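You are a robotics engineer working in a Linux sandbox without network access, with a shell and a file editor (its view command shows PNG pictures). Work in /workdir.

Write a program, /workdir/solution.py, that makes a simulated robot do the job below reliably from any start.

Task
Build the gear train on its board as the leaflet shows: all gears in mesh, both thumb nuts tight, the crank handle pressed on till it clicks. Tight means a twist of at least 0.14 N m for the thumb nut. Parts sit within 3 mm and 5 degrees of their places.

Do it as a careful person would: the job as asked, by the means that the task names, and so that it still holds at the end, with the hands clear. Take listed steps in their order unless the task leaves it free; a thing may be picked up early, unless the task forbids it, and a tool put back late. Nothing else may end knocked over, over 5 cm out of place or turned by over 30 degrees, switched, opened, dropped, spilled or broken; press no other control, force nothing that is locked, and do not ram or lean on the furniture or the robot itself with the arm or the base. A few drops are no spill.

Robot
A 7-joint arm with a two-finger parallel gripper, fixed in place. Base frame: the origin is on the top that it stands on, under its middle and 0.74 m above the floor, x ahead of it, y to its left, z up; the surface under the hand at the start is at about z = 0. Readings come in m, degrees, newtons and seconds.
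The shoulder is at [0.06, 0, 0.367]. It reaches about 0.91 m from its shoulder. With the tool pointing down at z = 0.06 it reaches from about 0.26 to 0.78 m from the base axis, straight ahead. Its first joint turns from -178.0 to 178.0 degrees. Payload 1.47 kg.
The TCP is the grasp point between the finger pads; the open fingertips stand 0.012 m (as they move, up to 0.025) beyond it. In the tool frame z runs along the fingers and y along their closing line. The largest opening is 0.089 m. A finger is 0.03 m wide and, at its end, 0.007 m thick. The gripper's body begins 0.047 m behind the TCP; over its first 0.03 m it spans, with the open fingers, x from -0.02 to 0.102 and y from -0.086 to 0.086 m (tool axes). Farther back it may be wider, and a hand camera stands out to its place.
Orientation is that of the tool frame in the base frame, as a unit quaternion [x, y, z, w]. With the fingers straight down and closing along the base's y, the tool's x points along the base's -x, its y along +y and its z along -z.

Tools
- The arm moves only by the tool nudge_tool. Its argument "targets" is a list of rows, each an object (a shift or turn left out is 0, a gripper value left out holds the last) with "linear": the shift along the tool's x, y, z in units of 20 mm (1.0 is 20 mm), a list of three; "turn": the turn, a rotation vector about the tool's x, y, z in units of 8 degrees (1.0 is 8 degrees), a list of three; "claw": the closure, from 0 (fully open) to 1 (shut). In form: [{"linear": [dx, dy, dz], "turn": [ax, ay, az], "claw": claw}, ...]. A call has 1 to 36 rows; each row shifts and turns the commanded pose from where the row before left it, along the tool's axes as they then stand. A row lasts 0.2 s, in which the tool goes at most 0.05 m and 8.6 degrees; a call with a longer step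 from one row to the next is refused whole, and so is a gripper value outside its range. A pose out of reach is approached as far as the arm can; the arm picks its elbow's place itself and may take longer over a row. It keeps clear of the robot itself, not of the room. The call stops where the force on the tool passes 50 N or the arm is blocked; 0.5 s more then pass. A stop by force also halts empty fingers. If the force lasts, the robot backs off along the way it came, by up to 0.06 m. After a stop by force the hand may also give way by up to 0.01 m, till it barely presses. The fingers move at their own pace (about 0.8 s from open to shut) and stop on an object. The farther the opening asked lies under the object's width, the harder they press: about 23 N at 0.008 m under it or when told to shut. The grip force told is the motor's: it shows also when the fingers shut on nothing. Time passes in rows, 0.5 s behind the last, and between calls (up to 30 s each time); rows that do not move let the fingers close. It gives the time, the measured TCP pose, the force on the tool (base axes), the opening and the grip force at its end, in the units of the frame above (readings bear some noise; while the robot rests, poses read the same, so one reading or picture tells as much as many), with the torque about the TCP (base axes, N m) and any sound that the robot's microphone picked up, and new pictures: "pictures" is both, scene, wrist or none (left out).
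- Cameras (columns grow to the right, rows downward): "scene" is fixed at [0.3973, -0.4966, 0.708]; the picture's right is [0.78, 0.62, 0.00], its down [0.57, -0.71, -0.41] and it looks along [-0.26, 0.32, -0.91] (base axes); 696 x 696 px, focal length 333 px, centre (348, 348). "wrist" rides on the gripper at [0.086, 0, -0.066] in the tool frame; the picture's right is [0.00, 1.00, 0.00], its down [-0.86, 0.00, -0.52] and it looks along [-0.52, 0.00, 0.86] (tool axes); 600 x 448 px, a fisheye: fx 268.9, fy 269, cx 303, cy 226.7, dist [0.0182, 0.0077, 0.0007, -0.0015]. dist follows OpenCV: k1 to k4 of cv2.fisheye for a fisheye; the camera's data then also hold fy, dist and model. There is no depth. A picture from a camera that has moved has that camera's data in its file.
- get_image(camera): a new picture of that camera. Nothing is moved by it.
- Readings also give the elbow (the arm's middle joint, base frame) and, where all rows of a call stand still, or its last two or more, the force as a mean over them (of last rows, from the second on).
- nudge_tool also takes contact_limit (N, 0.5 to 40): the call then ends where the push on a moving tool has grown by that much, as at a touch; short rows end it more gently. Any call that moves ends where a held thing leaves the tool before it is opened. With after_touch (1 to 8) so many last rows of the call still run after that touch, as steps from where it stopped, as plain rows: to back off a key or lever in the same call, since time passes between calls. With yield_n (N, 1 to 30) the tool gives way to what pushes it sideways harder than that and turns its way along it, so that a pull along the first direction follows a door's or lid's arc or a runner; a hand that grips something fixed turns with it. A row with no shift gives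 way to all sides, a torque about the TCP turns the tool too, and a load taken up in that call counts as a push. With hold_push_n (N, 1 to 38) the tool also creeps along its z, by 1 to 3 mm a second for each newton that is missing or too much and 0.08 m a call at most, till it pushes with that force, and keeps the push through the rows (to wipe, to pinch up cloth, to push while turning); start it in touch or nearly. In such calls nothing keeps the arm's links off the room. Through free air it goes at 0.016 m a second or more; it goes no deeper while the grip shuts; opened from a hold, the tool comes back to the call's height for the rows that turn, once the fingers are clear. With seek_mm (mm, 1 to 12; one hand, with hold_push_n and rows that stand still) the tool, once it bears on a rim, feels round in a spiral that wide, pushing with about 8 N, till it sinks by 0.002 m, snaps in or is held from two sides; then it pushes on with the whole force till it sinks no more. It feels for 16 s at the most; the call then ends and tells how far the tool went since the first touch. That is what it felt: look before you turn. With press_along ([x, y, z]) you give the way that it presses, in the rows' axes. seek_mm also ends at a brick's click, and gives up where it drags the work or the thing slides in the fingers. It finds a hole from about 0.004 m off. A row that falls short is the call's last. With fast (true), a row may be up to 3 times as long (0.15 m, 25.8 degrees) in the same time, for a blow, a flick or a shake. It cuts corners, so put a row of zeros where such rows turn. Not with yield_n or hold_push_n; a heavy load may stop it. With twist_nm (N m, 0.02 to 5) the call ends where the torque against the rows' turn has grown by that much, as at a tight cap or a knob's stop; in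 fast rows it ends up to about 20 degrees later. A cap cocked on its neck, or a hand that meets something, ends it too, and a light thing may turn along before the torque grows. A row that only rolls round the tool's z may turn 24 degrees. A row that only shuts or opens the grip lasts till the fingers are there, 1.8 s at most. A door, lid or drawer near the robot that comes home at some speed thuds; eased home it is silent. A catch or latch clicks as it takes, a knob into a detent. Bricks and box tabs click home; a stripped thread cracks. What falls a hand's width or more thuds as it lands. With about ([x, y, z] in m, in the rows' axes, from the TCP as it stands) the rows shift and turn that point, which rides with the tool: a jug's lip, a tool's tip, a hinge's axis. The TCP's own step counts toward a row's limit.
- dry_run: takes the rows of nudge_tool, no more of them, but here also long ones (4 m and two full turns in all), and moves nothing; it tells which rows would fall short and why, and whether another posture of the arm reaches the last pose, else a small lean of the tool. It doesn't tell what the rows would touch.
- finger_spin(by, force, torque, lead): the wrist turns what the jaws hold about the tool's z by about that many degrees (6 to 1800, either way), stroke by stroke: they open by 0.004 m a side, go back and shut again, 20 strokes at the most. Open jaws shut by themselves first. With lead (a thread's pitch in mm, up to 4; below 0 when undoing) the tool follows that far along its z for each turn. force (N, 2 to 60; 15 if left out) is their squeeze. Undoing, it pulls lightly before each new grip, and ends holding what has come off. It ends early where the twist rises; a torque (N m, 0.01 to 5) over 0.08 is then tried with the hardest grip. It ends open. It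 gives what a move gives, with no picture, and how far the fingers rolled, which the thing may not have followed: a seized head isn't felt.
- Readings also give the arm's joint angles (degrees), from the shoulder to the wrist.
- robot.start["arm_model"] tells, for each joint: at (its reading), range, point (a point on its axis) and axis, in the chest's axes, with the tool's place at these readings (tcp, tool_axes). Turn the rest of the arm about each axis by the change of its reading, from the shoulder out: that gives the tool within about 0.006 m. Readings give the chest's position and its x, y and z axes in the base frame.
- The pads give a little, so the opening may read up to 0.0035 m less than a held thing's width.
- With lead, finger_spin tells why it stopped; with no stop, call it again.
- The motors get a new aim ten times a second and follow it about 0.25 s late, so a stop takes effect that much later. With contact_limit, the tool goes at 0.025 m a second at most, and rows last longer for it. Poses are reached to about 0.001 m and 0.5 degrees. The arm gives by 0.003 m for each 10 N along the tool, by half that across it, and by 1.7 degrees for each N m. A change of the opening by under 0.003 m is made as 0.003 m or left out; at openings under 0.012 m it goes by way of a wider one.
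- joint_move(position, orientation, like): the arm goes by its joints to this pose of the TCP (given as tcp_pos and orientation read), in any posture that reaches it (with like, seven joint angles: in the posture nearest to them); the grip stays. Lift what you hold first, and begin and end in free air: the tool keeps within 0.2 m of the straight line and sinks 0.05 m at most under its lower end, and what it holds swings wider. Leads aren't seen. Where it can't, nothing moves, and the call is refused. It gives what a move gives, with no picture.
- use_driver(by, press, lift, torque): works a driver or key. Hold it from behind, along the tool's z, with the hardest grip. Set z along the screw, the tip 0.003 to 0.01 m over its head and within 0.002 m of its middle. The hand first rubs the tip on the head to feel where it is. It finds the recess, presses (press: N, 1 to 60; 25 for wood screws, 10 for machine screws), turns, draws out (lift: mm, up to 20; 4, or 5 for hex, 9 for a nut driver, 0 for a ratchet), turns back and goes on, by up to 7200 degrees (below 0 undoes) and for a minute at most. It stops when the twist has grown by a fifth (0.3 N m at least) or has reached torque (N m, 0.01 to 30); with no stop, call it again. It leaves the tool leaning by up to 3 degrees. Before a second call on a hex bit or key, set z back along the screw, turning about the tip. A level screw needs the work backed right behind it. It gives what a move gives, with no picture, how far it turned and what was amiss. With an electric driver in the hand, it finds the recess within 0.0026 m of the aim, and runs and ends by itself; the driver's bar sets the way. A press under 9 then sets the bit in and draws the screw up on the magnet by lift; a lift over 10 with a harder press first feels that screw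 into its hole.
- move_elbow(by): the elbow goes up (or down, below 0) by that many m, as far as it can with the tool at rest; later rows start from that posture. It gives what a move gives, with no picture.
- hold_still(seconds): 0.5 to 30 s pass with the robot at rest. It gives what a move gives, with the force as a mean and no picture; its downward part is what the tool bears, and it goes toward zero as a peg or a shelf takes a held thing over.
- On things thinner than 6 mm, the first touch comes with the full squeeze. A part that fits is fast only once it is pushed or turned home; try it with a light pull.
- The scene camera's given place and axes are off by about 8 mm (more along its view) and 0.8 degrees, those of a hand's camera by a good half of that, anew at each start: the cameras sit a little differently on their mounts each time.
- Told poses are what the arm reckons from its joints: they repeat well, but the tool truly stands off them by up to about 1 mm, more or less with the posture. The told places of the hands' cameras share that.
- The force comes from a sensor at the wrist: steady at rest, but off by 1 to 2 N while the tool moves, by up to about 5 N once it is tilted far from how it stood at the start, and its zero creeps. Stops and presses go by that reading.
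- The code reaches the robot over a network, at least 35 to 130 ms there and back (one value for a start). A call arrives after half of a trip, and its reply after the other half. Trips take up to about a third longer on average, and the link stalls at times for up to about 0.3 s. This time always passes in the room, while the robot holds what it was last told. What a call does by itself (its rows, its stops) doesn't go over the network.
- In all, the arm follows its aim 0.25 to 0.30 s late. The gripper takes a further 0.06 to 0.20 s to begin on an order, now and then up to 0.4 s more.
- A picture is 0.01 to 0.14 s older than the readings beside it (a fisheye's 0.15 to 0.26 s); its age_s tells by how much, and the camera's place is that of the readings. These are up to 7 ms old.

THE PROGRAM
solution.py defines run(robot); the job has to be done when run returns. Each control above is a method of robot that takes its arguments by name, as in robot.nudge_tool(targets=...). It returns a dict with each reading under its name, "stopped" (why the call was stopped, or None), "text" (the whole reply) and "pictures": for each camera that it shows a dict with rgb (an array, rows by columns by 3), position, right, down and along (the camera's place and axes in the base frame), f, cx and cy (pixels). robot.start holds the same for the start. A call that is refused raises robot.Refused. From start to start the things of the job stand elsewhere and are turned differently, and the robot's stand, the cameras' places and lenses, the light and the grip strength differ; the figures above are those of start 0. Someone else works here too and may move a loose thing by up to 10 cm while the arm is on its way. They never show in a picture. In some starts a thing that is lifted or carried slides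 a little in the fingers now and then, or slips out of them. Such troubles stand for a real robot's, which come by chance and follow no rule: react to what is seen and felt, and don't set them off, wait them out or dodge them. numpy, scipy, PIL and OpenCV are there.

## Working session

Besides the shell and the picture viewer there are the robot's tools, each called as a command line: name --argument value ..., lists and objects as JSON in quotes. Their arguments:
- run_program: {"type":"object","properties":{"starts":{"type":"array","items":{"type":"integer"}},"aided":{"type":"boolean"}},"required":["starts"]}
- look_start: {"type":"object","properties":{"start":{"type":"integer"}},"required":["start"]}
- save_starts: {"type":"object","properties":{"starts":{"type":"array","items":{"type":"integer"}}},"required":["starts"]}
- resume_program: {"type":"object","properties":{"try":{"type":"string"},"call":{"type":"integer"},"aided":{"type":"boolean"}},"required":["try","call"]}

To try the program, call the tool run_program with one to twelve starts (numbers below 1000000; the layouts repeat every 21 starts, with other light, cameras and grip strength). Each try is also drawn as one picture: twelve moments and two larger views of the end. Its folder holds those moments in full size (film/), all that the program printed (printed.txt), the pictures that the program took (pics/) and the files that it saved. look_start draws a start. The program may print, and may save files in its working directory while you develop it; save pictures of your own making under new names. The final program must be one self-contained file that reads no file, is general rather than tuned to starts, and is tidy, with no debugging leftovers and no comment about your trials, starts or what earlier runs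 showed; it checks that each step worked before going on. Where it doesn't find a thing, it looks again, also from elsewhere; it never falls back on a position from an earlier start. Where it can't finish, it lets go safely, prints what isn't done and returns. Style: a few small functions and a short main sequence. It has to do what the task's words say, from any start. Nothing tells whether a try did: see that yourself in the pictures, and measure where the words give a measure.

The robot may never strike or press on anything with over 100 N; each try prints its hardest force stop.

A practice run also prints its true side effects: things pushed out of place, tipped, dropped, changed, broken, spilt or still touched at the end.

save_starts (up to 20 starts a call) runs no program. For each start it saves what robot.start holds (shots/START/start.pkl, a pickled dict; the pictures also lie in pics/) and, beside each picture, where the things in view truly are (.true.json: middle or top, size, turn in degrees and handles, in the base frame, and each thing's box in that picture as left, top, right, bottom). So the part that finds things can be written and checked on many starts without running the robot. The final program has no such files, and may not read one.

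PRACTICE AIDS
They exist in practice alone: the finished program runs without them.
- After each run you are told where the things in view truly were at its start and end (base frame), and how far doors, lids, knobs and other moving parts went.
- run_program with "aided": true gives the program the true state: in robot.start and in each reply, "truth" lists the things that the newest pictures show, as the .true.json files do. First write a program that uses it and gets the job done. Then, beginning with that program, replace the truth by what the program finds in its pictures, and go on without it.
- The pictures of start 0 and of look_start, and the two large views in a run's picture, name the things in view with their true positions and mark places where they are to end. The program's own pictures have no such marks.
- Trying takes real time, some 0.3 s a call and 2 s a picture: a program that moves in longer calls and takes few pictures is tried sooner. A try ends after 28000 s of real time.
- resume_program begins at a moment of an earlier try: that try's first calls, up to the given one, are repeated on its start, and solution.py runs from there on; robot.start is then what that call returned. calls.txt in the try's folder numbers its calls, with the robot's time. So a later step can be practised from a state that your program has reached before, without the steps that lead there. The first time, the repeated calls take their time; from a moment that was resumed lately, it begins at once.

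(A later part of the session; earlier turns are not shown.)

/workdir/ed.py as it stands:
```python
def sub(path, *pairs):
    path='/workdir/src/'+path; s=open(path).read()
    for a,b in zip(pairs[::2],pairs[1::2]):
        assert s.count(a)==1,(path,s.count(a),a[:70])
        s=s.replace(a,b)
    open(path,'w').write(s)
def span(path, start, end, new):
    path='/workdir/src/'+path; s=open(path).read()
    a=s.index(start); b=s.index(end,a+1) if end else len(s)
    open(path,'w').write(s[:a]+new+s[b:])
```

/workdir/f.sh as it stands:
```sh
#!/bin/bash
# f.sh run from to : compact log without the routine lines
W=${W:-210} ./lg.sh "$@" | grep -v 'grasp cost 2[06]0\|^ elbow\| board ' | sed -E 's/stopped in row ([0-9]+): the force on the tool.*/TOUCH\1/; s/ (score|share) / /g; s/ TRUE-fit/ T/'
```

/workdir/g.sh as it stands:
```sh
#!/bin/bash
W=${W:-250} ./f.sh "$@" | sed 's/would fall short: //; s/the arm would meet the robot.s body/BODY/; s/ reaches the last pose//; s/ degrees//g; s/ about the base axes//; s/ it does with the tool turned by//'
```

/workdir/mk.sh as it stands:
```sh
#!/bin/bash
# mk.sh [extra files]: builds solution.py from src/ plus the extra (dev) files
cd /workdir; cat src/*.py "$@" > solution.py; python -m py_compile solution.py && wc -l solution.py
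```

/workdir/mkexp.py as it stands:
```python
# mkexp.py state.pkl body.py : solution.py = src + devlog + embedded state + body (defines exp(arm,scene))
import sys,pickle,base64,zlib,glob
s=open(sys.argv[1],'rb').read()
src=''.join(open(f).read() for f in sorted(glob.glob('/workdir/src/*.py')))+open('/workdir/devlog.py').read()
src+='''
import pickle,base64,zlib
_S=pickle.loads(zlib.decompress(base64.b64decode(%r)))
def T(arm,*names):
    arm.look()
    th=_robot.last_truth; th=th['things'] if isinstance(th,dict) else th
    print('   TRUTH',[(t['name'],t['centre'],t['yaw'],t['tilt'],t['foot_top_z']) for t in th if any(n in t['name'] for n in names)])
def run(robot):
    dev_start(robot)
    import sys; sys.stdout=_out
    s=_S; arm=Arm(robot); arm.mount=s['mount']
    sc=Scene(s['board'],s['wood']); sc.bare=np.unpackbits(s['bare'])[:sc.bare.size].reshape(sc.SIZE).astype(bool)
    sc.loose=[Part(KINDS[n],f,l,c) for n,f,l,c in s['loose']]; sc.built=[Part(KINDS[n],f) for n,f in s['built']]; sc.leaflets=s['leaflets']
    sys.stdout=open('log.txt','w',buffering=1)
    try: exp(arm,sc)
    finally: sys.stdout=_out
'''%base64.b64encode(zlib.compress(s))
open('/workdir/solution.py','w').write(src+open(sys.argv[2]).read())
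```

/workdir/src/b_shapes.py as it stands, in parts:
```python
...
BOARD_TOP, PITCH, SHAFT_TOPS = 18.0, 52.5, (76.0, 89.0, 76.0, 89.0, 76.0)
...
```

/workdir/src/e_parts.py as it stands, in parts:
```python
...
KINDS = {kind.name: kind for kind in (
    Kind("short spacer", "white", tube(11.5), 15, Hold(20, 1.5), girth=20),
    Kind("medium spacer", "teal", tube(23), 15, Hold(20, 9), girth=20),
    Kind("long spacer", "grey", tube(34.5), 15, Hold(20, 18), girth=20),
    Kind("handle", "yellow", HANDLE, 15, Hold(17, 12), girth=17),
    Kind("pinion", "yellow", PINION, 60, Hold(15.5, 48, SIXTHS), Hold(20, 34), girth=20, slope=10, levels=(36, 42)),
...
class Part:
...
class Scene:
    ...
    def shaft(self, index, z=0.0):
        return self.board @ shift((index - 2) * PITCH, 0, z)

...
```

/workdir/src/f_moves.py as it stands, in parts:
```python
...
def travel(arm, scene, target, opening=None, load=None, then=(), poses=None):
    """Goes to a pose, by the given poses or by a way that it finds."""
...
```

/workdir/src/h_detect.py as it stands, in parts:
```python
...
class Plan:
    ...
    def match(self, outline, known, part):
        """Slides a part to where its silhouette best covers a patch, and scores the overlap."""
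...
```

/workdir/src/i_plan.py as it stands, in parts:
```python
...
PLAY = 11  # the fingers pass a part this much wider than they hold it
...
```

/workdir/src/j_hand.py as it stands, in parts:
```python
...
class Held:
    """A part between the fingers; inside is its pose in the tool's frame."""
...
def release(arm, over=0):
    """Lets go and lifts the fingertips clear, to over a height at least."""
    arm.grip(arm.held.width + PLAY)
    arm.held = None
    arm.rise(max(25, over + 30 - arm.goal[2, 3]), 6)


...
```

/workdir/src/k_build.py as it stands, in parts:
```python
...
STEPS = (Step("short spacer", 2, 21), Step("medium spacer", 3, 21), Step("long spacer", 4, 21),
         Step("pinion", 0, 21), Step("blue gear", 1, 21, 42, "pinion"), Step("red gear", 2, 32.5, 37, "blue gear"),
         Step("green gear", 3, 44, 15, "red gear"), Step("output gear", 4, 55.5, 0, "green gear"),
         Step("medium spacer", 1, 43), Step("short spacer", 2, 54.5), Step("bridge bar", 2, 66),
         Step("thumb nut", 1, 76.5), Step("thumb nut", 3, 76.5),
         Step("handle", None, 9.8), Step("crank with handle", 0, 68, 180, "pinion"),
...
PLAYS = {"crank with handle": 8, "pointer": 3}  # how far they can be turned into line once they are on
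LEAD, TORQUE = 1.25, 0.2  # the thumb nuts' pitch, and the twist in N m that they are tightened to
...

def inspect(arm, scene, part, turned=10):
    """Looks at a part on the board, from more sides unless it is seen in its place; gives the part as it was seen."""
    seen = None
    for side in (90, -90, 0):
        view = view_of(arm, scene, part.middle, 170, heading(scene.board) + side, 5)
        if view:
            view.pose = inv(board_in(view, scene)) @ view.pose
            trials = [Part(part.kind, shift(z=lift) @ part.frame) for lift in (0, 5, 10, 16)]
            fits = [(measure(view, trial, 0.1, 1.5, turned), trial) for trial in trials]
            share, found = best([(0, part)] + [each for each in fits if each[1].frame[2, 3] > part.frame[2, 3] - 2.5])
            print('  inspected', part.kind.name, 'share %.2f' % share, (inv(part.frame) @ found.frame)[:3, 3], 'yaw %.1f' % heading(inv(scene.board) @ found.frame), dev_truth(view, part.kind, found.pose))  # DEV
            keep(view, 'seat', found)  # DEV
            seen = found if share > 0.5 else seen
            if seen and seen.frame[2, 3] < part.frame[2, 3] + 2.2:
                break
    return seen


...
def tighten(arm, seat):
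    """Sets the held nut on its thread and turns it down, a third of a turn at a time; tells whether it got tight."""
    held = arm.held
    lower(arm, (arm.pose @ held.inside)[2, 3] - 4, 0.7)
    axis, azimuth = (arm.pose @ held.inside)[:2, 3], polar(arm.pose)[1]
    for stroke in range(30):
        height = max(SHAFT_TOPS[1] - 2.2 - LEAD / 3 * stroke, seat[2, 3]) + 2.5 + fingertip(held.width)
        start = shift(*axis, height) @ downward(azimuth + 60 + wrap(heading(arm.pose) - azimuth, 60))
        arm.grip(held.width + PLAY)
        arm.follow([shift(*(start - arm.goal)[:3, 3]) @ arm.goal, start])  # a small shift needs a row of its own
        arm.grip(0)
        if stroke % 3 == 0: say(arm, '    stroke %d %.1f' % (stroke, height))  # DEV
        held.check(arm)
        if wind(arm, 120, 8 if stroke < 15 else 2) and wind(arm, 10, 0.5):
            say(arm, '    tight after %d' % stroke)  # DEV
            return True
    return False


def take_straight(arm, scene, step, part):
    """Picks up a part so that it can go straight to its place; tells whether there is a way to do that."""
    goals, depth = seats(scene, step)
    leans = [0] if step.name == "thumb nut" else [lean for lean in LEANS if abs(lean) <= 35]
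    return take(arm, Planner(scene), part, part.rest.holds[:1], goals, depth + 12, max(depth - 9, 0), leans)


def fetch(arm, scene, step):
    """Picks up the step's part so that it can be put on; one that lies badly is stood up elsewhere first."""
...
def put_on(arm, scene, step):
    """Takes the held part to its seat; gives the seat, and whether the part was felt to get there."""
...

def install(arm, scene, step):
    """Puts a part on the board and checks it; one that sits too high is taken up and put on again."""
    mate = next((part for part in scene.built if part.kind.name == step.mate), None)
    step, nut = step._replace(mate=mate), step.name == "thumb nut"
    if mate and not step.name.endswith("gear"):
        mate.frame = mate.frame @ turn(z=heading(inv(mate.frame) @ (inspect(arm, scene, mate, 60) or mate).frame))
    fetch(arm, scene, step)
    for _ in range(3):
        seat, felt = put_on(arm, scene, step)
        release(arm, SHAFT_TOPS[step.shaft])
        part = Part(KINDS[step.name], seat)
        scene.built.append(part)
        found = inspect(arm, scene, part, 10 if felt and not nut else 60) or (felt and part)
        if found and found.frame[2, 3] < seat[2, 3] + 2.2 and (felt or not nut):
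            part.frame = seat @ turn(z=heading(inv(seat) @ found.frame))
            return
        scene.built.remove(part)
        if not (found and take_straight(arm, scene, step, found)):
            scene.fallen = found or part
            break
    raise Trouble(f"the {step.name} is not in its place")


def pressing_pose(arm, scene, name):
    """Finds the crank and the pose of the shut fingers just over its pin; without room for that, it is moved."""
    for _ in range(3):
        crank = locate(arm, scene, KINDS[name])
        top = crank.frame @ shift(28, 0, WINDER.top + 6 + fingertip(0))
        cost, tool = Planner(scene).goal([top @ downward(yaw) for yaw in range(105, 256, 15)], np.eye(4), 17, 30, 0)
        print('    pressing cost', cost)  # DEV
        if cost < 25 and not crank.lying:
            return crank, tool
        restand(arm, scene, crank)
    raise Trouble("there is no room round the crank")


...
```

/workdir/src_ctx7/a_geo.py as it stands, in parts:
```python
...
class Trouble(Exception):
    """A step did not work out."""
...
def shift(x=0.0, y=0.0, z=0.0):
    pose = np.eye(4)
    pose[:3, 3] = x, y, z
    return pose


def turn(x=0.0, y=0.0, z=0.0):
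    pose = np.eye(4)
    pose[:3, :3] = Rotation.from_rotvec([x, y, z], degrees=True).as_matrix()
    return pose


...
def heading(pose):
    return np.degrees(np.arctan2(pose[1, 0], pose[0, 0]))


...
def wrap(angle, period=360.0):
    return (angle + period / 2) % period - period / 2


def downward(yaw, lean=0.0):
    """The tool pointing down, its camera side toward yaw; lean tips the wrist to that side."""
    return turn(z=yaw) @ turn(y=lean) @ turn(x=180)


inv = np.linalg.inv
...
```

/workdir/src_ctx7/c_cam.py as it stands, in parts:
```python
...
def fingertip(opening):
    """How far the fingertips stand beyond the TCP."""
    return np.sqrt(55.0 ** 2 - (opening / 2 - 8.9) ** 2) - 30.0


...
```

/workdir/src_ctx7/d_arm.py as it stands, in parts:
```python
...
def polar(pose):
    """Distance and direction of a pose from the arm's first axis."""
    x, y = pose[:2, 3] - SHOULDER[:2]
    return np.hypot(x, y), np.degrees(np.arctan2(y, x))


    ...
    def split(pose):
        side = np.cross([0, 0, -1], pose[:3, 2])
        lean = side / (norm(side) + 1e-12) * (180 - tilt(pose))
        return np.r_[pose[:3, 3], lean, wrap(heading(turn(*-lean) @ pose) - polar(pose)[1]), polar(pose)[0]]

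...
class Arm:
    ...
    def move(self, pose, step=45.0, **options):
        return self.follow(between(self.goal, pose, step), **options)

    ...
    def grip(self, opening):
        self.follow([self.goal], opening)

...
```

```bash
cd /workdir; sed -E 's/ +/ /g; s/\[ /[/g; s/ \]/]/g' runs/038_start25/log.txt | cut -c1-220 | tail -14
```

```text
 -> x_002_held
 board 0.56 [-0.38 -0.06 -0.47]
 lowered to 86.5, left 0.2 t 732.6 p [260.4 -147.5 114.8] e [-0.49 0.25 0.05] [-0.3 0.1 -0.2] F [0.4, 0.2, -0.5] T [-0.05, 0.07, -0.01] w 26.0 28.1 q [-42, -11, 8, 173, 6, 18, -11] | 
 lowered to 82.7, left 1.9 t 734.1 p [260.6 -147.6 112.7] e [0. 0. 0.] [-0. -0. 0.] F [0.4, -1.4, -0.6] T [-0.04, 0.07, -0.02] w 26.0 27.5 q [-43, -10, 8, 173, 6, 17, -11] | stopped in row 5: the force on the tool change
 stroke 0 114.2 t 738.8 p [261.1 -147.1 114.2] e [0.32 0.58 -0.03] [0. -0. 0.3] F [2.0, -2.2, -0.1] T [-0.09, 0.03, -0.01] w 26.0 27.9 q [-33, -11, -4, 173, -2, 17, -65] | mean force: [1.19, -1.04, 0.03]
 stroke 3 112.9 t 769.6 p [261.2 -147.1 113.5] e [0.41 0.63 -0.58] [-0. 0.1 0.2] F [1.4, -1.9, 1.3] T [-0.11, 0.07, -0.02] w 26.0 27.6 q [-25, -11, -14, 173, -8, 17, -61] | mean force: [0.97, -1.35, 0.76]
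 stroke 6 111.7 t 800.3 p [260.9 -147.4 111.6] e [0.01 0.74 0.07] [0.1 0. 0.2] F [1.6, -2.0, -0.3] T [-0.1, 0.02, -0.03] w 26.0 27.5 q [-22, -10, -18, 173, -11, 17, -58] | mean force: [1.07, -1.07, 0.02]
 stroke 9 110.4 t 830.8 p [260.9 -147.3 110.4] e [0.06 0.65 0.02] [0. -0. 0.] F [1.5, -1.7, -0.2] T [-0.16, -0.06, -0.02] w 26.0 27.7 q [-19, -10, -22, 173, -13, 16, -58] | mean force: [0.63, -0.72, 0.1]
 stroke 12 109.2 t 861.7 p [261. -147.2 109.7] e [0.19 0.61 -0.53] [-0.1 0.1 0.1] F [1.3, -2.5, 0.8] T [-0.1, 0.05, -0.02] w 26.0 27.5 q [-18, -10, -23, 173, -14, 16, -57] | mean force: [0.89, -1.73, 0.18]
 stroke 15 107.9 t 892.4 p [261.1 -147. 108.1] e [0.38 0.49 -0.18] [-0.1 0.2 -0.2] F [1.9, -2.1, -0.2] T [-0.08, 0.01, -0.03] w 26.0 27.8 q [-16, -9, -24, 173, -14, 16, -57] | mean force: [1.17, -1.3, 0.09]
 tight after 17 t 948.3 p [260.6 -148.2 107.7] e [0. 0. 0.] [0. -0. 0.] F [1.2, -0.4, 0.2] T [0.01, 0.13, -0.07] w 26.0 27.7 q [-32, -9, -5, 173, -4, 15, 49] | stopped in row 4: the torque grew by the amount asked; the c
 board 0.57 [-0.25 -0.03 0.09]
 inspected thumb nut share 0.81 [-0.02 -0.05 -0.12] yaw 127.6 TRUE-fit [-0.6 -0.2 -0.6] tilt 0/0
 -> x_003_seat
```

```bash
cd /workdir; cat > st.py <<'EOF'
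import sys,glob,re,collections
D=collections.defaultdict(list)
for f in sorted(sum([glob.glob('/workdir/runs/%s_*/log.txt'%r) for r in sys.argv[1:]],[])):
    cur=None;step=None
    for l in open(f):
        if l.startswith('STEP'): step=l.split(' t ')[0][5:-2]; cur=None
        m=re.match(r'  inspected (.*) share ([\d.]+)',l)
        if m:
            k=(step,m.group(1))
            if cur!=k: D[k].append([0,0,f.split('/')[-2]]); cur=k
            D[k][-1][0]=max(D[k][-1][0],float(m.group(2))); D[k][-1][1]+=1
        elif 'gripped' in l: cur=None
for k,v in D.items():
    v.sort(); print(k,len(v),'median %.2f'%v[len(v)//2][0],' '.join('%.2f/%d(%s)'%tuple(x) for x in v[:4]))
EOF
python st.py 030 031 032 033 034; ./g.sh 036_start43 'STEP red gear 2 0' 'STEP green gear' | cut -c1-200
```

```text
('short spacer 2', 'short spacer') 77 median 0.71 0.52/1(032_start79) 0.56/1(034_start103) 0.58/1(030_start43) 0.58/1(032_start71)
('medium spacer 3', 'medium spacer') 29 median 0.73 0.57/1(034_start103) 0.63/1(030_start42) 0.64/1(030_start44) 0.65/1(032_start79)
('long spacer 4', 'long spacer') 28 median 0.54 0.47/1(034_start102) 0.48/1(034_start101) 0.48/1(034_start103) 0.49/1(030_start57)
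('pinion 0', 'pinion') 27 median 0.65 0.58/1(030_start49) 0.61/1(030_start52) 0.61/1(034_start101) 0.61/1(034_start103)
('blue gear 1', 'blue gear') 27 median 0.66 0.59/1(030_start42) 0.60/1(030_start51) 0.60/1(034_start105) 0.61/1(030_start43)
('red gear 2', 'red gear') 27 median 0.67 0.59/1(030_start45) 0.61/1(030_start51) 0.63/1(034_start105) 0.65/1(034_start106)
('green gear 3', 'green gear') 27 median 0.66 0.62/1(030_start51) 0.62/1(032_start83) 0.62/1(034_start106) 0.63/1(034_start103)
('output gear 4', 'output gear') 27 median 0.73 0.71/1(032_start83) 0.72/1(030_start44) 0.72/1(030_start49) 0.72/1(030_start51)
('medium spacer 1', 'medium spacer') 27 median 0.71 0.60/1(034_start107) 0.62/1(030_start56) 0.62/1(034_start104) 0.63/1(034_start106)
('bridge bar 2', 'bridge bar') 27 median 0.79 0.69/1(030_start51) 0.71/1(034_start106) 0.74/1(030_start49) 0.74/1(032_start83)
('thumb nut 1', 'thumb nut') 27 median 0.79 0.68/1(030_start52) 0.72/1(030_start56) 0.74/1(034_start100) 0.74/1(034_start106)
('thumb nut 3', 'thumb nut') 25 median 0.77 0.66/1(034_start103) 0.67/1(032_start83) 0.68/1(034_start106) 0.70/1(034_start107)
('crank with handle 0', 'pinion') 25 median 0.65 0.57/1(030_start49) 0.57/1(034_start101) 0.62/1(030_start52) 0.63/1(030_start45)
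('crank with handle 0', 'crank with handle') 25 median 0.57 0.48/1(034_start101) 0.50/1(030_start45) 0.50/1(034_start110) 0.51/1(034_start105)
('pointer 4', 'output gear') 26 median 0.73 0.69/1(030_start52) 0.70/1(032_start83) 0.70/1(034_start105) 0.71/1(030_start49)
('pointer 4', 'pointer') 25 median 0.88 0.78/1(034_start107) 0.82/1(030_start49) 0.86/1(030_start42) 0.86/1(030_start56)
STEP red gear 2 0 t 334.9
 located red gear 0 0.79 0.70 [332.7 230.62 11.] 1.1755252561228169 x_038_near
 grasp cost 3 (0, 6, 33.3)
 gripped t 349.6 p [332.6 230.1 35.8] F [-0.6, 0.0, 0.0] w 33.6 23.3 q [39, 24, 1, 150, -3, 7, -3] 
 in hand [0.21 0.23 0.26 0.14 0.28 0.15 0.27 0.12] [-0.29 -0.36 -6.] [-0.54 -20.2 -0.19] T [-4.2 1.7 12.5] tilt 1/20 x_039_held
 slipped over the shaft t 358.4 p [324.1 43.4 144.] F [-0.5, 0.1, -0.4] w 0.0 19.1 q [38, -20, -35, 171, -32, 26, 56] | stopped in row 3: the held thing left the tool; the commanded pose is now the me
 inspected red gear 0.19 [-0.05 0.02 -0.54] yaw -43.3 T [-0.1 0.7 16.] tilt 0/0 x_040_seat
 inspected red gear 0.17 [-0.06 -0.05 9.39] yaw -31.8 T [3.7 -0.8 25.7] tilt 0/0 x_041_seat
 inspected red gear 0.17 [0.02 -0.04 11.52] yaw -50.6 T [3. 1.4 27.9] tilt 0/0 x_042_seat
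Setback: the red gear is not in its place
 t 385.4 p [318.1 50.5 134.6] F [-0.4, 0.1, 0.0] w 88.8 0.1 q [29, -14, -22, 168, -3, 27, 55] 
STEP red gear 2 1 t 385.4
 searched red gear 0.88 [173.99 -29.81 20.69] tilt 4 T [-1.5 0.2 9.9] tilt 180/4
 crown [0.08 0.21 0.08]
 level [0.72] free 0.71
 resting 1 [175.45 -30.66 0.] tilt 0
 grasp cost 37 (30, 9, 79)
 gripped t 427.5 p [175.2 -30.6 34.4] F [-0.6, 0.1, 0.4] w 79.2 22.7 q [10, 16, -15, 170, 10, 24, -10] 
 lowered to 21.7, left 0.2 t 437.9 p [367.6 -223.4 34.3] F [-0.9, 0.2, 0.7] w 79.2 22.7 q [-15, 40, -21, 117, 16, 56, -12] | 
 searched red gear 0.87 [367.31 -219.11 19.47] tilt 7 T [-3.8 1.8 8.8] tilt 180/7
 crown [0. 0.04 0.04]
 level [0.73] free 0.71
 resting 1 [367.1 -222.47 0.] tilt 0
 grasp cost 102 (60, -25, 79)
 gripped t 474.7 p [364.8 -218.3 24.4] F [0.1, 0.4, -0.1] w 79.2 22.7 q [18, 74, -15, 148, 48, -68, 48] 
 lowered to 44.3, left -0.7 t 485.6 p [420.6 -292. 47.5] F [-0.7, -0.2, 0.0] w 79.2 23.3 q [-30, 66, -18, 68, 17, 96, -5] | 
 searched red gear 0.86 [434.15 -318.5 6.42] tilt 7 T [-1.9 -1.6 -4.4] tilt 0/7
 crown [0.51 0.42 0.62]
 level [0.74] free 0.70
 located red gear 0 0.78 0.62 [432.93 -317.98 11.] 3.06492960859612 x_052_near
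 grasp cost 4 (0, 29, 33.3)
 gripped t 529.2 p [432.8 -318.3 35.5] F [-0.8, 0.0, 0.4] w 33.6 23.1 q [-38, 36, -2, 122, 3, 21, -31] 
 in hand [0.52 0.5 0.47 0.46 0.41 0.45 0.27 0.19] [0.19 -0.32 0.13] [0.08 0.8 1.66] T [-0.4 0.5 -0.1] tilt 0/1 x_053_held
 lowered to 68.0, left 0.8 t 541.8 p [326.2 42.4 104.4] F [-0.5, -0.1, -0.3] w 33.6 23.1 q [-1, -4, 11, 168, 3, 16, 28] | 
 lowered to 44.5, left -0.6 t 544.5 p [326.3 43. 79.5] F [-1.0, -0.2, 0.5] w 33.6 23.0 q [-2, 4, 10, 168, -4, 10, 32] | 
 lowered to 32.5, left 1.1 t 547.6 p [326.1 42.4 69.2] F [0.1, 2.1, 0.7] w 33.6 23.1 q [-1, 7, 8, 167, -7, 7, 35] | 
 inspected red gear 0.65 [0.05 0.04 -0.56] yaw 34.3 T [-1.6 0.7 -0.9] tilt 0/0 x_054_seat
STEP green gear 3 0 t 555.7
```

```bash
cd /workdir; python - <<'EOF'
from ed import *
sub('k_build.py','def inspect(arm, scene, part, turned=10):','def inspect(arm, scene, part, turned=10, least=0.5):',
 'seen = found if share > 0.5 else seen','seen = found if share > least else seen',
 '''    axis, azimuth = (arm.pose @ held.inside)[:2, 3], polar(arm.pose)[1]
    for stroke in range(30):
        height = max(SHAFT_TOPS[1] - 2.2 - LEAD / 3 * stroke, seat[2, 3]) + 2.5 + fingertip(held.width)
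''','''    (*axis, foot), azimuth = (arm.pose @ held.inside)[:3, 3], polar(arm.pose)[1]
    for stroke in range(30):
        height = max(min(foot + 2, SHAFT_TOPS[1] - 2) - LEAD / 3 * stroke, seat[2, 3]) + 2.5 + fingertip(held.width)
''')
span('k_build.py','def install(','def pressing_pose(','''def regrip(arm, scene, nut):
    """Takes hold of a nut that sits on its shaft."""
    width, azimuth = nut.rest.holds[0].width, polar(nut.frame)[1]
    yaw = azimuth + wrap(heading(nut.frame) - azimuth, 60)
    tool = shift(*nut.frame[:3, 3] + [0, 0, 2.5 + fingertip(width)]) @ downward(yaw)
    travel(arm, scene, shift(z=30) @ tool, width + PLAY)
    arm.move(tool, 2.5, contact_limit=8)
    arm.grip(0)
    arm.held = Held(nut.kind, inv(arm.pose) @ nut.pose, width)


def install(arm, scene, step):
    """Puts a part on the board and checks it; one that sits too high is put on again, a nut is turned further."""
    mate = next((part for part in scene.built if part.kind.name == step.mate), None)
    step, nut = step._replace(mate=mate), step.name == "thumb nut"
    if step.name in PLAYS:
        seen = inspect(arm, scene, mate, 60, 0.38)
        if not seen:
            raise Trouble(f"the {mate.kind.name} is no longer in its place")
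        mate.frame = mate.frame @ turn(z=heading(inv(mate.frame) @ seen.frame))
    fetch(arm, scene, step)
    for attempt in range(3):
        seat, felt = (seat, tighten(arm, seat)) if nut and attempt else put_on(arm, scene, step)
        release(arm, SHAFT_TOPS[step.shaft])
        part = Part(KINDS[step.name], seat)
        scene.built.append(part)
        found = inspect(arm, scene, part, 10 if felt and not nut else 60) or (felt and part)
        if found and found.frame[2, 3] < seat[2, 3] + 2.2 and (felt or not nut):
            part.frame = seat @ turn(z=heading(inv(seat) @ found.frame))
            return
        scene.built.remove(part)
        if found and nut:
            regrip(arm, scene, found)
        elif not (found and take_straight(arm, scene, step, found)):
            scene.fallen = found or part
            break
    raise Trouble(f"the {step.name} is not in its place")


''')
EOF
cat src/e_parts.py; cat src/i_plan.py
```

```text
# ---------------------------------------------------------------- parts and surroundings

# The jaws close to width at x, with the fingertips down to floor and the hand at one of the yaws, or so much deeper.
Hold = collections.namedtuple("Hold", "width floor yaws x deeper", defaults=(range(0, 360, 15), 0.0, 0.0))
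# A way to rest: the part's pose in a frame on the table, the turn after which it looks the same, its holds.
Rest = collections.namedtuple("Rest", "pose period holds")
TENTHS, SIXTHS, ALONG = range(0, 360, 36), range(0, 360, 60), (0, 180)
ASKEW = [yaw + off for yaw in ALONG for off in (0, -10, 10)]
CROSSWISE = [yaw + 90 for yaw in ASKEW]


class Kind:
    """A kind of part.  It is fitted by its first hold.  One with a girth can also lie, its foot toward x, and is then
    held at one of the levels over its foot; a gear can lie upside down, and the finished crank on either side."""

    def __init__(self, name, colour, shape, period, *holds, girth=None, slope=0.0, levels=(15, 23)):
        self.name, self.colour, self.shape = name, colour, shape
        self.rests = [Rest(np.eye(4), period, holds)]
        if girth:
            pose = shift(z=girth / 2 + 0.32 * slope) @ turn(y=-90 - slope) @ shift(z=-shape.top / 2)
            spots = [min(shape.top / 2 - level, 0) for level in levels] if shape.top > 20 else [0]
            self.rests.append(Rest(pose, 360, [Hold(girth, 1.5, ALONG, x) for x in spots] + [
                Hold(girth, 1.5, ASKEW, spots[0]), Hold(shape.top + 0.4 * slope, 1.5, CROSSWISE)]))
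        elif name.endswith("gear"):
            self.rests.append(Rest(shift(z=shape.top) @ turn(x=180), 60,
                                   [Hold(79, 4.5, TENTHS, deeper=6), Hold(79, shape.top - 9, range(0, 360, 12))]))
        elif shape is WINDER:
            self.rests += [Rest(shift(z=8.25) @ turn(y=-90) @ turn(z=side) @ shift(-28, 0, -18), 360,
                                [Hold(17, 1.5, ALONG, -11), Hold(17, 1.5, ASKEW, -13)]) for side in (-98.5, 98.5)]


KINDS = {kind.name: kind for kind in (
    Kind("short spacer", "white", tube(11.5), 15, Hold(20, 1.5), girth=20),
    Kind("medium spacer", "teal", tube(23), 15, Hold(20, 9), girth=20),
    Kind("long spacer", "grey", tube(34.5), 15, Hold(20, 18), girth=20),
    Kind("handle", "yellow", HANDLE, 15, Hold(17, 12), girth=17),
    Kind("pinion", "yellow", PINION, 60, Hold(15.5, 48, SIXTHS), Hold(20, 34), girth=20, slope=10, levels=(36, 42)),
    *[Kind(colour + " gear", colour, DOUBLE, 60, Hold(33.3, 11.5, range(15, 360, 30)))
      for colour in ("blue", "red", "green")],
    Kind("output gear", "orange", OUTPUT, 60, Hold(15.5, 13.5, SIXTHS), Hold(17.5, 13.5)),
    Kind("bridge bar", "white", BAR, 180, Hold(22, 1.5, ALONG), *[Hold(22, 1.5, ASKEW, x) for x in (0, -PITCH, PITCH)]),
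    Kind("thumb nut", "black", NUT, 60, Hold(25.5, 2.5, SIXTHS), Hold(27, 2.5), girth=25.5),
    Kind("crank", "red", CRANK, 360, Hold(25, 1.5, ALONG), Hold(48, 1.5, CROSSWISE, 11.6),
         Hold(6.4, 11.5, x=28)),
    Kind("crank with handle", "red", WINDER, 360, Hold(25, 1.5, ALONG), Hold(17, 22, x=28)),
    Kind("pointer", "blue", POINTER, 360, Hold(25, 1.5, ALONG),
         Hold(25, 1.5, [yaw + off for yaw in ASKEW for off in (-14, 14)]), Hold(49, 1.5, CROSSWISE, 12)))}


class Part:
    def __init__(self, kind, frame, lying=False, score=0.0):
        self.kind, self.frame, self.lying, self.score = kind, frame, lying, score
        self.rest = kind.rests[lying]
        self.capsized = tilt(self.rest.pose) > 170
        self.plain = not (self.capsized or (lying and kind.shape is WINDER))  # a single picture tells how it rests

    @property
    def pose(self):
        return self.frame @ self.rest.pose

    @property
    def middle(self):
        return apply(self.pose, self.kind.shape.middle)


def skin(low, high, step):
    """Points on the faces of a box."""
    grid = np.stack(np.meshgrid(*[np.linspace(a, b, int((b - a) / step) + 2) for a, b in zip(low, high)]), -1)
    return grid[((grid == low) | (grid == high)).any(-1)]


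@functools.lru_cache
def hand_points(opening, margin):
    """Points on the hand, its camera and the wrist, grown by a margin except toward the gap between the fingers."""
    wide = [((64, -22, -100), (106, 22, -45)), ((26, -15, -150), (70, 15, -80)),
            ((-72, -35, -165), (-38, 35, -95)), ((-52, -52, -300), (52, 52, -150))]
    return np.vstack([skin(low - [margin, margin * (low[1] < 0), 0], high + [margin, margin * (high[1] > 0), 0],
                           5 if high[2] > -48 else 12) for low, high in np.vstack([hand_boxes(opening), wide])])


def forearm_points(pose, joints):
    """Points on the underside of the wrist and the forearm."""
    wrist = pose @ turn(z=180 - joints[6]) @ shift(76, 0, -247) @ turn(y=-joints[5])
    ball = np.vstack([np.insert(disc(radius)[::4], 2, z, axis=1) for radius, z in ((60, -12), (45, -42), (20, -58))])
    return (apply(wrist, np.outer(np.linspace(0, -340, 12), [0, 0, 1]))[:, None] + ball).reshape(-1, 3)


class Scene:
    """What stands on the table, as a map of heights."""
    CELL, LOW, SIZE = 2.0, np.array([-400.0, -1100.0]), (1100, 750)

    def __init__(self, board, wood=None):
        self.board, self.wood, self.loose, self.built, self.barred = board, wood, [], [], []
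        self.bare, self.handle_on, self.fallen = np.zeros(self.SIZE, bool), False, None
        self.leaflets = [board @ shift(x, 185) for x in (-55, 55)]  # where it may be, until it has been measured

    def shaft(self, index, z=0.0):
        return self.board @ shift((index - 2) * PITCH, 0, z)

    def remote(self, part):
        """Whether a thing lies so far from the board that it may belong to someone else's work."""
        return abs(apply(inv(self.board), part.middle)[0]) > 570

    def home(self):
        """A pose in free air, high over the board."""
        azimuth = polar(self.board)[1]
        return shift(SHOULDER[0], 0, 290) @ turn(z=azimuth) @ shift(310) @ downward(0)

    def heights(self):
        grid = np.zeros(self.SIZE, np.float32)
        things = [(PLATE, np.eye(4)), (BOARD, self.board), (WALL, self.board)]
        things += [(LEAFLET, pose) for pose in self.leaflets]
        things += [(part.kind.shape, part.pose) for part in self.loose + self.built]
        prisms = [points for shape, pose in things for points in shape.corners(pose)]
        for points in sorted(prisms, key=lambda points: points[:, 2].max()):
            cells = np.round((hull(points) - self.LOW) / self.CELL * 16).astype(np.int32)
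            cv2.fillConvexPoly(grid, cells, points[:, 2].max(), shift=4)
        return grid

    def gap(self, grid, pose, points, tuck=0.0):
        """The least height of the points, at a pose, over what is under them; up to tuck they fit under the plate."""
        points = apply(pose, points)
        floor = grid[self.cells(points)]
        return (points[:, 2] - floor * ((floor != PLATE_TOP) | (points[:, 2] > tuck))).min()

    def arm_gap(self, grid, pose, joints):
        """The same for the forearm; the robot keeps clear of its own column."""
        points = forearm_points(pose, joints)
        return self.gap(grid, np.eye(4), points[norm(points[:, :2] - SHOULDER[:2], axis=1) > 88])

    def cells(self, points):
        i = np.clip(np.round((points[:, :2] - self.LOW) / self.CELL).astype(int), 0, np.array(self.SIZE[::-1]) - 1)
        return i[:, 1], i[:, 0]


# ---------------------------------------------------------------- choosing grasps

PLAY = 11  # the fingers pass a part this much wider than they hold it
LEANS = sorted(range(-65, 50, 5), key=abs)
# The tool's pose at the pick and where it goes in from, the width held, and the part's pose in the tool's frame.
Grasp = collections.namedtuple("Grasp", "tool entry width inside")


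def hold_pose(hold, yaw, lean):
    """The tool's pose in the frame that the part rests in."""
    aside = np.clip(lean / 2.5, -9, 9)
    edge = hold.floor + (17 - abs(aside)) * np.sin(np.radians(abs(lean)))
    return shift(hold.x, 0, edge) @ downward(yaw, lean) @ shift(-aside, 0, hold.deeper - fingertip(hold.width))


class Planner:
    """Rates poses of the hand by their room and by the arm's posture."""

    def __init__(self, scene):
        self.scene, self.grid, self.known = scene, scene.heights(), {}
        self.robot = np.where(np.isin(self.grid, [top for _, _, top in PLATE.solids]), self.grid, -99)

    def short(self, tool, width, margin=2, tuck=0.0):
        """How much higher than the pose the hand has to stay."""
        return max(0.4 - self.scene.gap(self.grid, tool, hand_points(round(width + PLAY), margin), tuck), 0)

    @staticmethod
    def key(tool, width):
        return *np.round(tool[:3, 3] / 2), *np.round(tool[:3, :2].ravel() * 30), width

    def cost(self, tool, width, hover, drop=0.0):
        """The cost of coming down to a pose by hover, and letting go at most drop above it."""
        key = self.key(tool, width)
            short = self.short(tool, width) if tool[2, 2] < -0.4 else np.inf
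            (distance, azimuth), wide = polar(tool), hand_points(round(width + PLAY), 17)
            self.known[key] = np.inf if short > drop else (
                short + sum(cost for margin, cost in ((5, 20), (10, 6)) if self.short(tool, width, margin) > short + 2)
                + max(strain(self.scene, self.grid, shift(z=up) @ tool) for up in (short, hover)) / 2
                + 40 * (distance < 330 and self.scene.gap(self.robot, tool, wide) < 15)
                + abs(wrap(heading(tool) - azimuth)) / 15)

    def approach(self, tool, width):
        """The cost of getting to a pose and where to go in from: beside the robot's plate the hand ducks under it."""
        cost = self.cost(tool, width, 40)
        if cost < np.inf or polar(tool)[0] >= 300 or self.short(tool, width, 2, 72):
            return cost, tool
        entry = min((tool @ shift(z=-back) for back in (35, 55, 75)), key=lambda pose: self.cost(pose, width, 40))
        return 30 + self.cost(entry, width, 40) + strain(self.scene, self.grid, tool), entry

    def goal(self, goals, inside, width, hover, drop):
        """The cheapest of the goals for a held part, with its cost."""
        return min(((self.cost(goal @ inv(inside), width, hover, drop), goal) for goal in goals), key=lambda c: c[0])

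    def grasp(self, part, holds, goals, hover, drop, leans=LEANS):
        """The cheapest way to take a part to one of the goals, or None."""
        least, chosen = 260.0, None
        for lean, (rank, hold) in itertools.product(leans, enumerate(holds)):
            for yaw in hold.yaws if abs(lean) + 15 * rank < least else ():
                tool = part.frame @ hold_pose(hold, yaw, lean)
                cost, entry = self.approach(tool, hold.width)
                cost += abs(lean) + 15 * rank
                if cost < least:
                    cost += self.goal(goals, inv(tool) @ part.pose, hold.width, hover, drop)[0]
                    if cost < least:
                        least, chosen = cost, Grasp(tool, entry, hold.width, inv(tool) @ part.pose)
        print('    grasp cost', round(least), chosen and (round(180 - tilt(chosen.tool)), round(wrap(heading(chosen.tool) - polar(chosen.tool)[1])), chosen.width))  # DEV
        return chosen


def free_spots(scene, kind, near):
    """Poses on bare table, within easy reach, at which a part could stand."""
    grid, bare = scene.heights(), cv2.morphologyEx(np.uint8(scene.bare), cv2.MORPH_CLOSE, np.ones((5, 5)))
    spots = np.array([(SHOULDER[0] + r * np.cos(a), r * np.sin(a), 0)
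                      for r in range(300, 600, 20) for a in np.radians(np.arange(-90, 91, 3))])
    room, air = (cv2.distanceTransform(np.uint8(free), cv2.DIST_L2, 3)[scene.cells(spots)] * scene.CELL
                 - kind.shape.radius for free in (bare & (grid == 0), grid < 110))
    cost = (norm(spots - near, axis=1) / 4 + abs(norm(spots[:, :2] - SHOULDER[:2], axis=1) - 470) / 2
            + (150 - air).clip(0) + 4 * (65 - room).clip(0) + 1e6 * (room < 15))
    while cost.min() < 1e6:
        spot = spots[cost.argmin()]
        cost[norm(spots - spot, axis=1) < 70] = 1e6
        yield [shift(*spot) @ turn(z=yaw) for yaw in range(0, 360, 15)]
```

```bash
cd /workdir; cat > e13.py <<'EOF'
_w=wind; _c=[0]
def wind(arm,angle,step):
    _c[0]+=1
    if _c[0] in (6,7): return True
    return _w(arm,angle,step)
def exp(arm,sc):
    install(arm,sc,STEPS[11])
EOF
python mkexp.py runs/036_start25/state_0707.pkl e13.py
```

```text
(no output)
```

resume_program --try "036_start25" --call 441 --aided true

```text
start 25: the program ran to its end; ended at 962 s after 117 calls; force stops 0; side effects: none; picture: runs/039_start25/film.png
truly, at the start (base frame, m): drive pinion middle [0.372, -0.066, 0.029], turned -37.0 degrees; double gear middle [0.463, 0.185, 0.011], turned 167.0 degrees; double gear middle [0.215, 0.096, 0.011], turned -50.0 degrees; double gear middle [0.169, 0.222, 0.011], turned -58.0 degrees; output gear middle [0.401, 0.032, 0.012], turned -130.0 degrees; short spacer middle [0.281, -0.398, 0.006], turned -172.0 degrees; short spacer middle [0.194, -0.53, 0.006], turned -98.0 degrees; medium spacer middle [0.403, -0.428, 0.012], turned -76.0 degrees; medium spacer middle [0.198, -0.667, 0.012], turned -79.0 degrees; long spacer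 middle [0.154, -0.265, 0.017], turned 5.0 degrees; bridge bar middle [0.406, -0.234, 0.005], turned -54.0 degrees; hand crank middle [0.007, -0.277, 0.011], turned -172.0 degrees; output pointer middle [0.222, -0.739, 0.005], turned -71.0 degrees; thumb nut middle [0.348, -0.46, 0.007], turned -26.0 degrees; thumb nut middle [0.413, -0.334, 0.007], turned 130.0 degrees; crank handle middle [0.212, -0.43, 0.009], turned -90.0 degrees
truly, at the end (base frame, m): drive pinion middle [0.26, -0.095, 0.05], turned -31.0 degrees; double gear middle [0.26, -0.147, 0.032], turned 73.0 degrees; double gear middle [0.26, -0.2, 0.043], turned -173.0 degrees; double gear middle [0.26, -0.253, 0.055], turned -135.0 degrees; output gear middle [0.26, -0.305, 0.068], turned 150.0 degrees; short spacer middle [0.26, -0.2, 0.06], turned -156.0 degrees; medium spacer middle [0.26, -0.147, 0.055], turned -50.0 degrees; bridge bar middle [0.26, -0.2, 0.071], turned -90.0 degrees; hand crank middle [0.007, -0.277, 0.011], turned -172.0 degrees; output pointer middle [0.222, -0.739, 0.005], turned -71.0 degrees; thumb nut middle [0.348, -0.46, 0.007], turned -26.0 degrees; thumb nut middle [0.26, -0.147, 0.084], turned 156.0 degrees; crank handle middle [0.212, -0.43, 0.009], turned -90.0 degrees; gear train leaflet middle [0.577, -0.213, 0.133], turned -91.0 degrees
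```

```bash
cd /workdir; ./g.sh 039_start25 | cut -c1-180 | tail -22
```

```text
 located thumb nut 0 0.74 0.88 [107.46 -457.87 7.01] -29.675657602898287 x_001_near
 grasp cost 1 (0, -6, 25.5)
 gripped t 721.2 p [107.9 -458. 27.9] F [0.5, 0.2, 0.1] w 26.0 28.1 q [-75, 35, -7, 128, 12, 18, -3] 
 in hand [0.86 0.81 0.76 0.76 0.75 0.75 0.75 0.24] [-0.01 -0.69 0.07] [-0.13 0.11 -0.11] T [-0.5 0.9 -0.4] tilt 0/0 x_002_held
 lowered to 86.5, left 0.2 t 732.1 p [259.5 -146.8 114.7] F [0.3, 0.3, -0.4] w 26.0 28.0 q [-43, -11, 8, 173, 4, 18, -8] | 
 lowered to 82.7, left 1.6 t 733.8 p [260.3 -147.3 112.3] F [0.6, 0.0, 0.0] w 26.0 28.2 q [-43, -10, 8, 173, 4, 18, -8] | TOUCH5
 stroke 0 113.7 t 738.4 p [260.4 -147.3 114.4] F [1.0, -2.4, -0.1] w 26.0 27.9 q [-33, -11, -5, 174, -3, 17, -64] 
 stroke 3 112.4 t 768.0 p [260.7 -147.4 112.5] F [1.9, -2.5, -0.2] w 26.0 27.7 q [-30, -10, -8, 174, -5, 16, -63] 
 tight after 5 t 787.6 p [260.7 -147.3 112.9] F [1.7, -1.4, 2.0] w 26.0 28.0 q [-31, -10, -7, 173, -4, 17, -64] 
 inspected thumb nut 0.84 [-0.06 -0.06 5.21] yaw 120.0 T [-0.5 -0.3 -0.2] tilt 0/0 x_003_seat
 inspected thumb nut 0.81 [-0.01 -0.11 5.11] yaw 120.8 T [0.5 0.3 -0.4] tilt 0/0 x_004_seat
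 inspected thumb nut 0.88 [-0.04 0.01 5.09] yaw 121.6 T [-0.2 0.5 -0.4] tilt 0/0 x_005_seat
 lowered to 77.6, left 4.0 t 820.1 p [259.6 -147.3 109.6] F [0.0, -0.1, 0.0] w 26.0 28.0 q [-38, -9, 2, 174, 2, 16, -9] | TOUCH4
 stroke 0 111.0 t 824.9 p [261.2 -147. 110.8] F [0.5, -0.8, 0.6] w 26.0 28.4 q [-29, -10, -9, 173, -5, 17, -64] 
 stroke 3 109.7 t 856.3 p [261.3 -147.1 109.4] F [1.3, -1.5, -0.4] w 26.0 28.0 q [-24, -9, -15, 173, -10, 16, -61] 
 stroke 6 108.5 t 887.3 p [260.5 -147.4 108.3] F [0.6, -1.2, 0.8] w 26.0 28.4 q [-20, -9, -20, 173, -12, 16, -60] 
 stroke 9 107.2 t 917.7 p [260.8 -147.5 107.4] F [0.7, -0.9, -0.1] w 26.0 27.9 q [-18, -9, -22, 173, -13, 16, -59] 
 stroke 12 106.0 t 948.6 p [261.2 -147.1 105.9] F [2.6, -1.6, -0.2] w 26.0 27.8 q [-17, -8, -23, 173, -13, 15, -58] 
 tight after 12 t 953.8 p [260.6 -148.4 105.6] F [0.4, -0.3, -0.1] w 26.0 27.5 q [-33, -8, -4, 173, -2, 14, 49] | stopped in row 4: the torque grew by the amount asked; the command
 inspected thumb nut 0.79 [-0.03 -0.08 -0.05] yaw 124.4 T [-0.6 -0.3 -0.5] tilt 0/0 x_006_seat
```

```bash
cd /workdir; ./mk.sh devlog.py; rm -rf src_ctx9; cp -r src src_ctx9
```

```text
1789 solution.py
```

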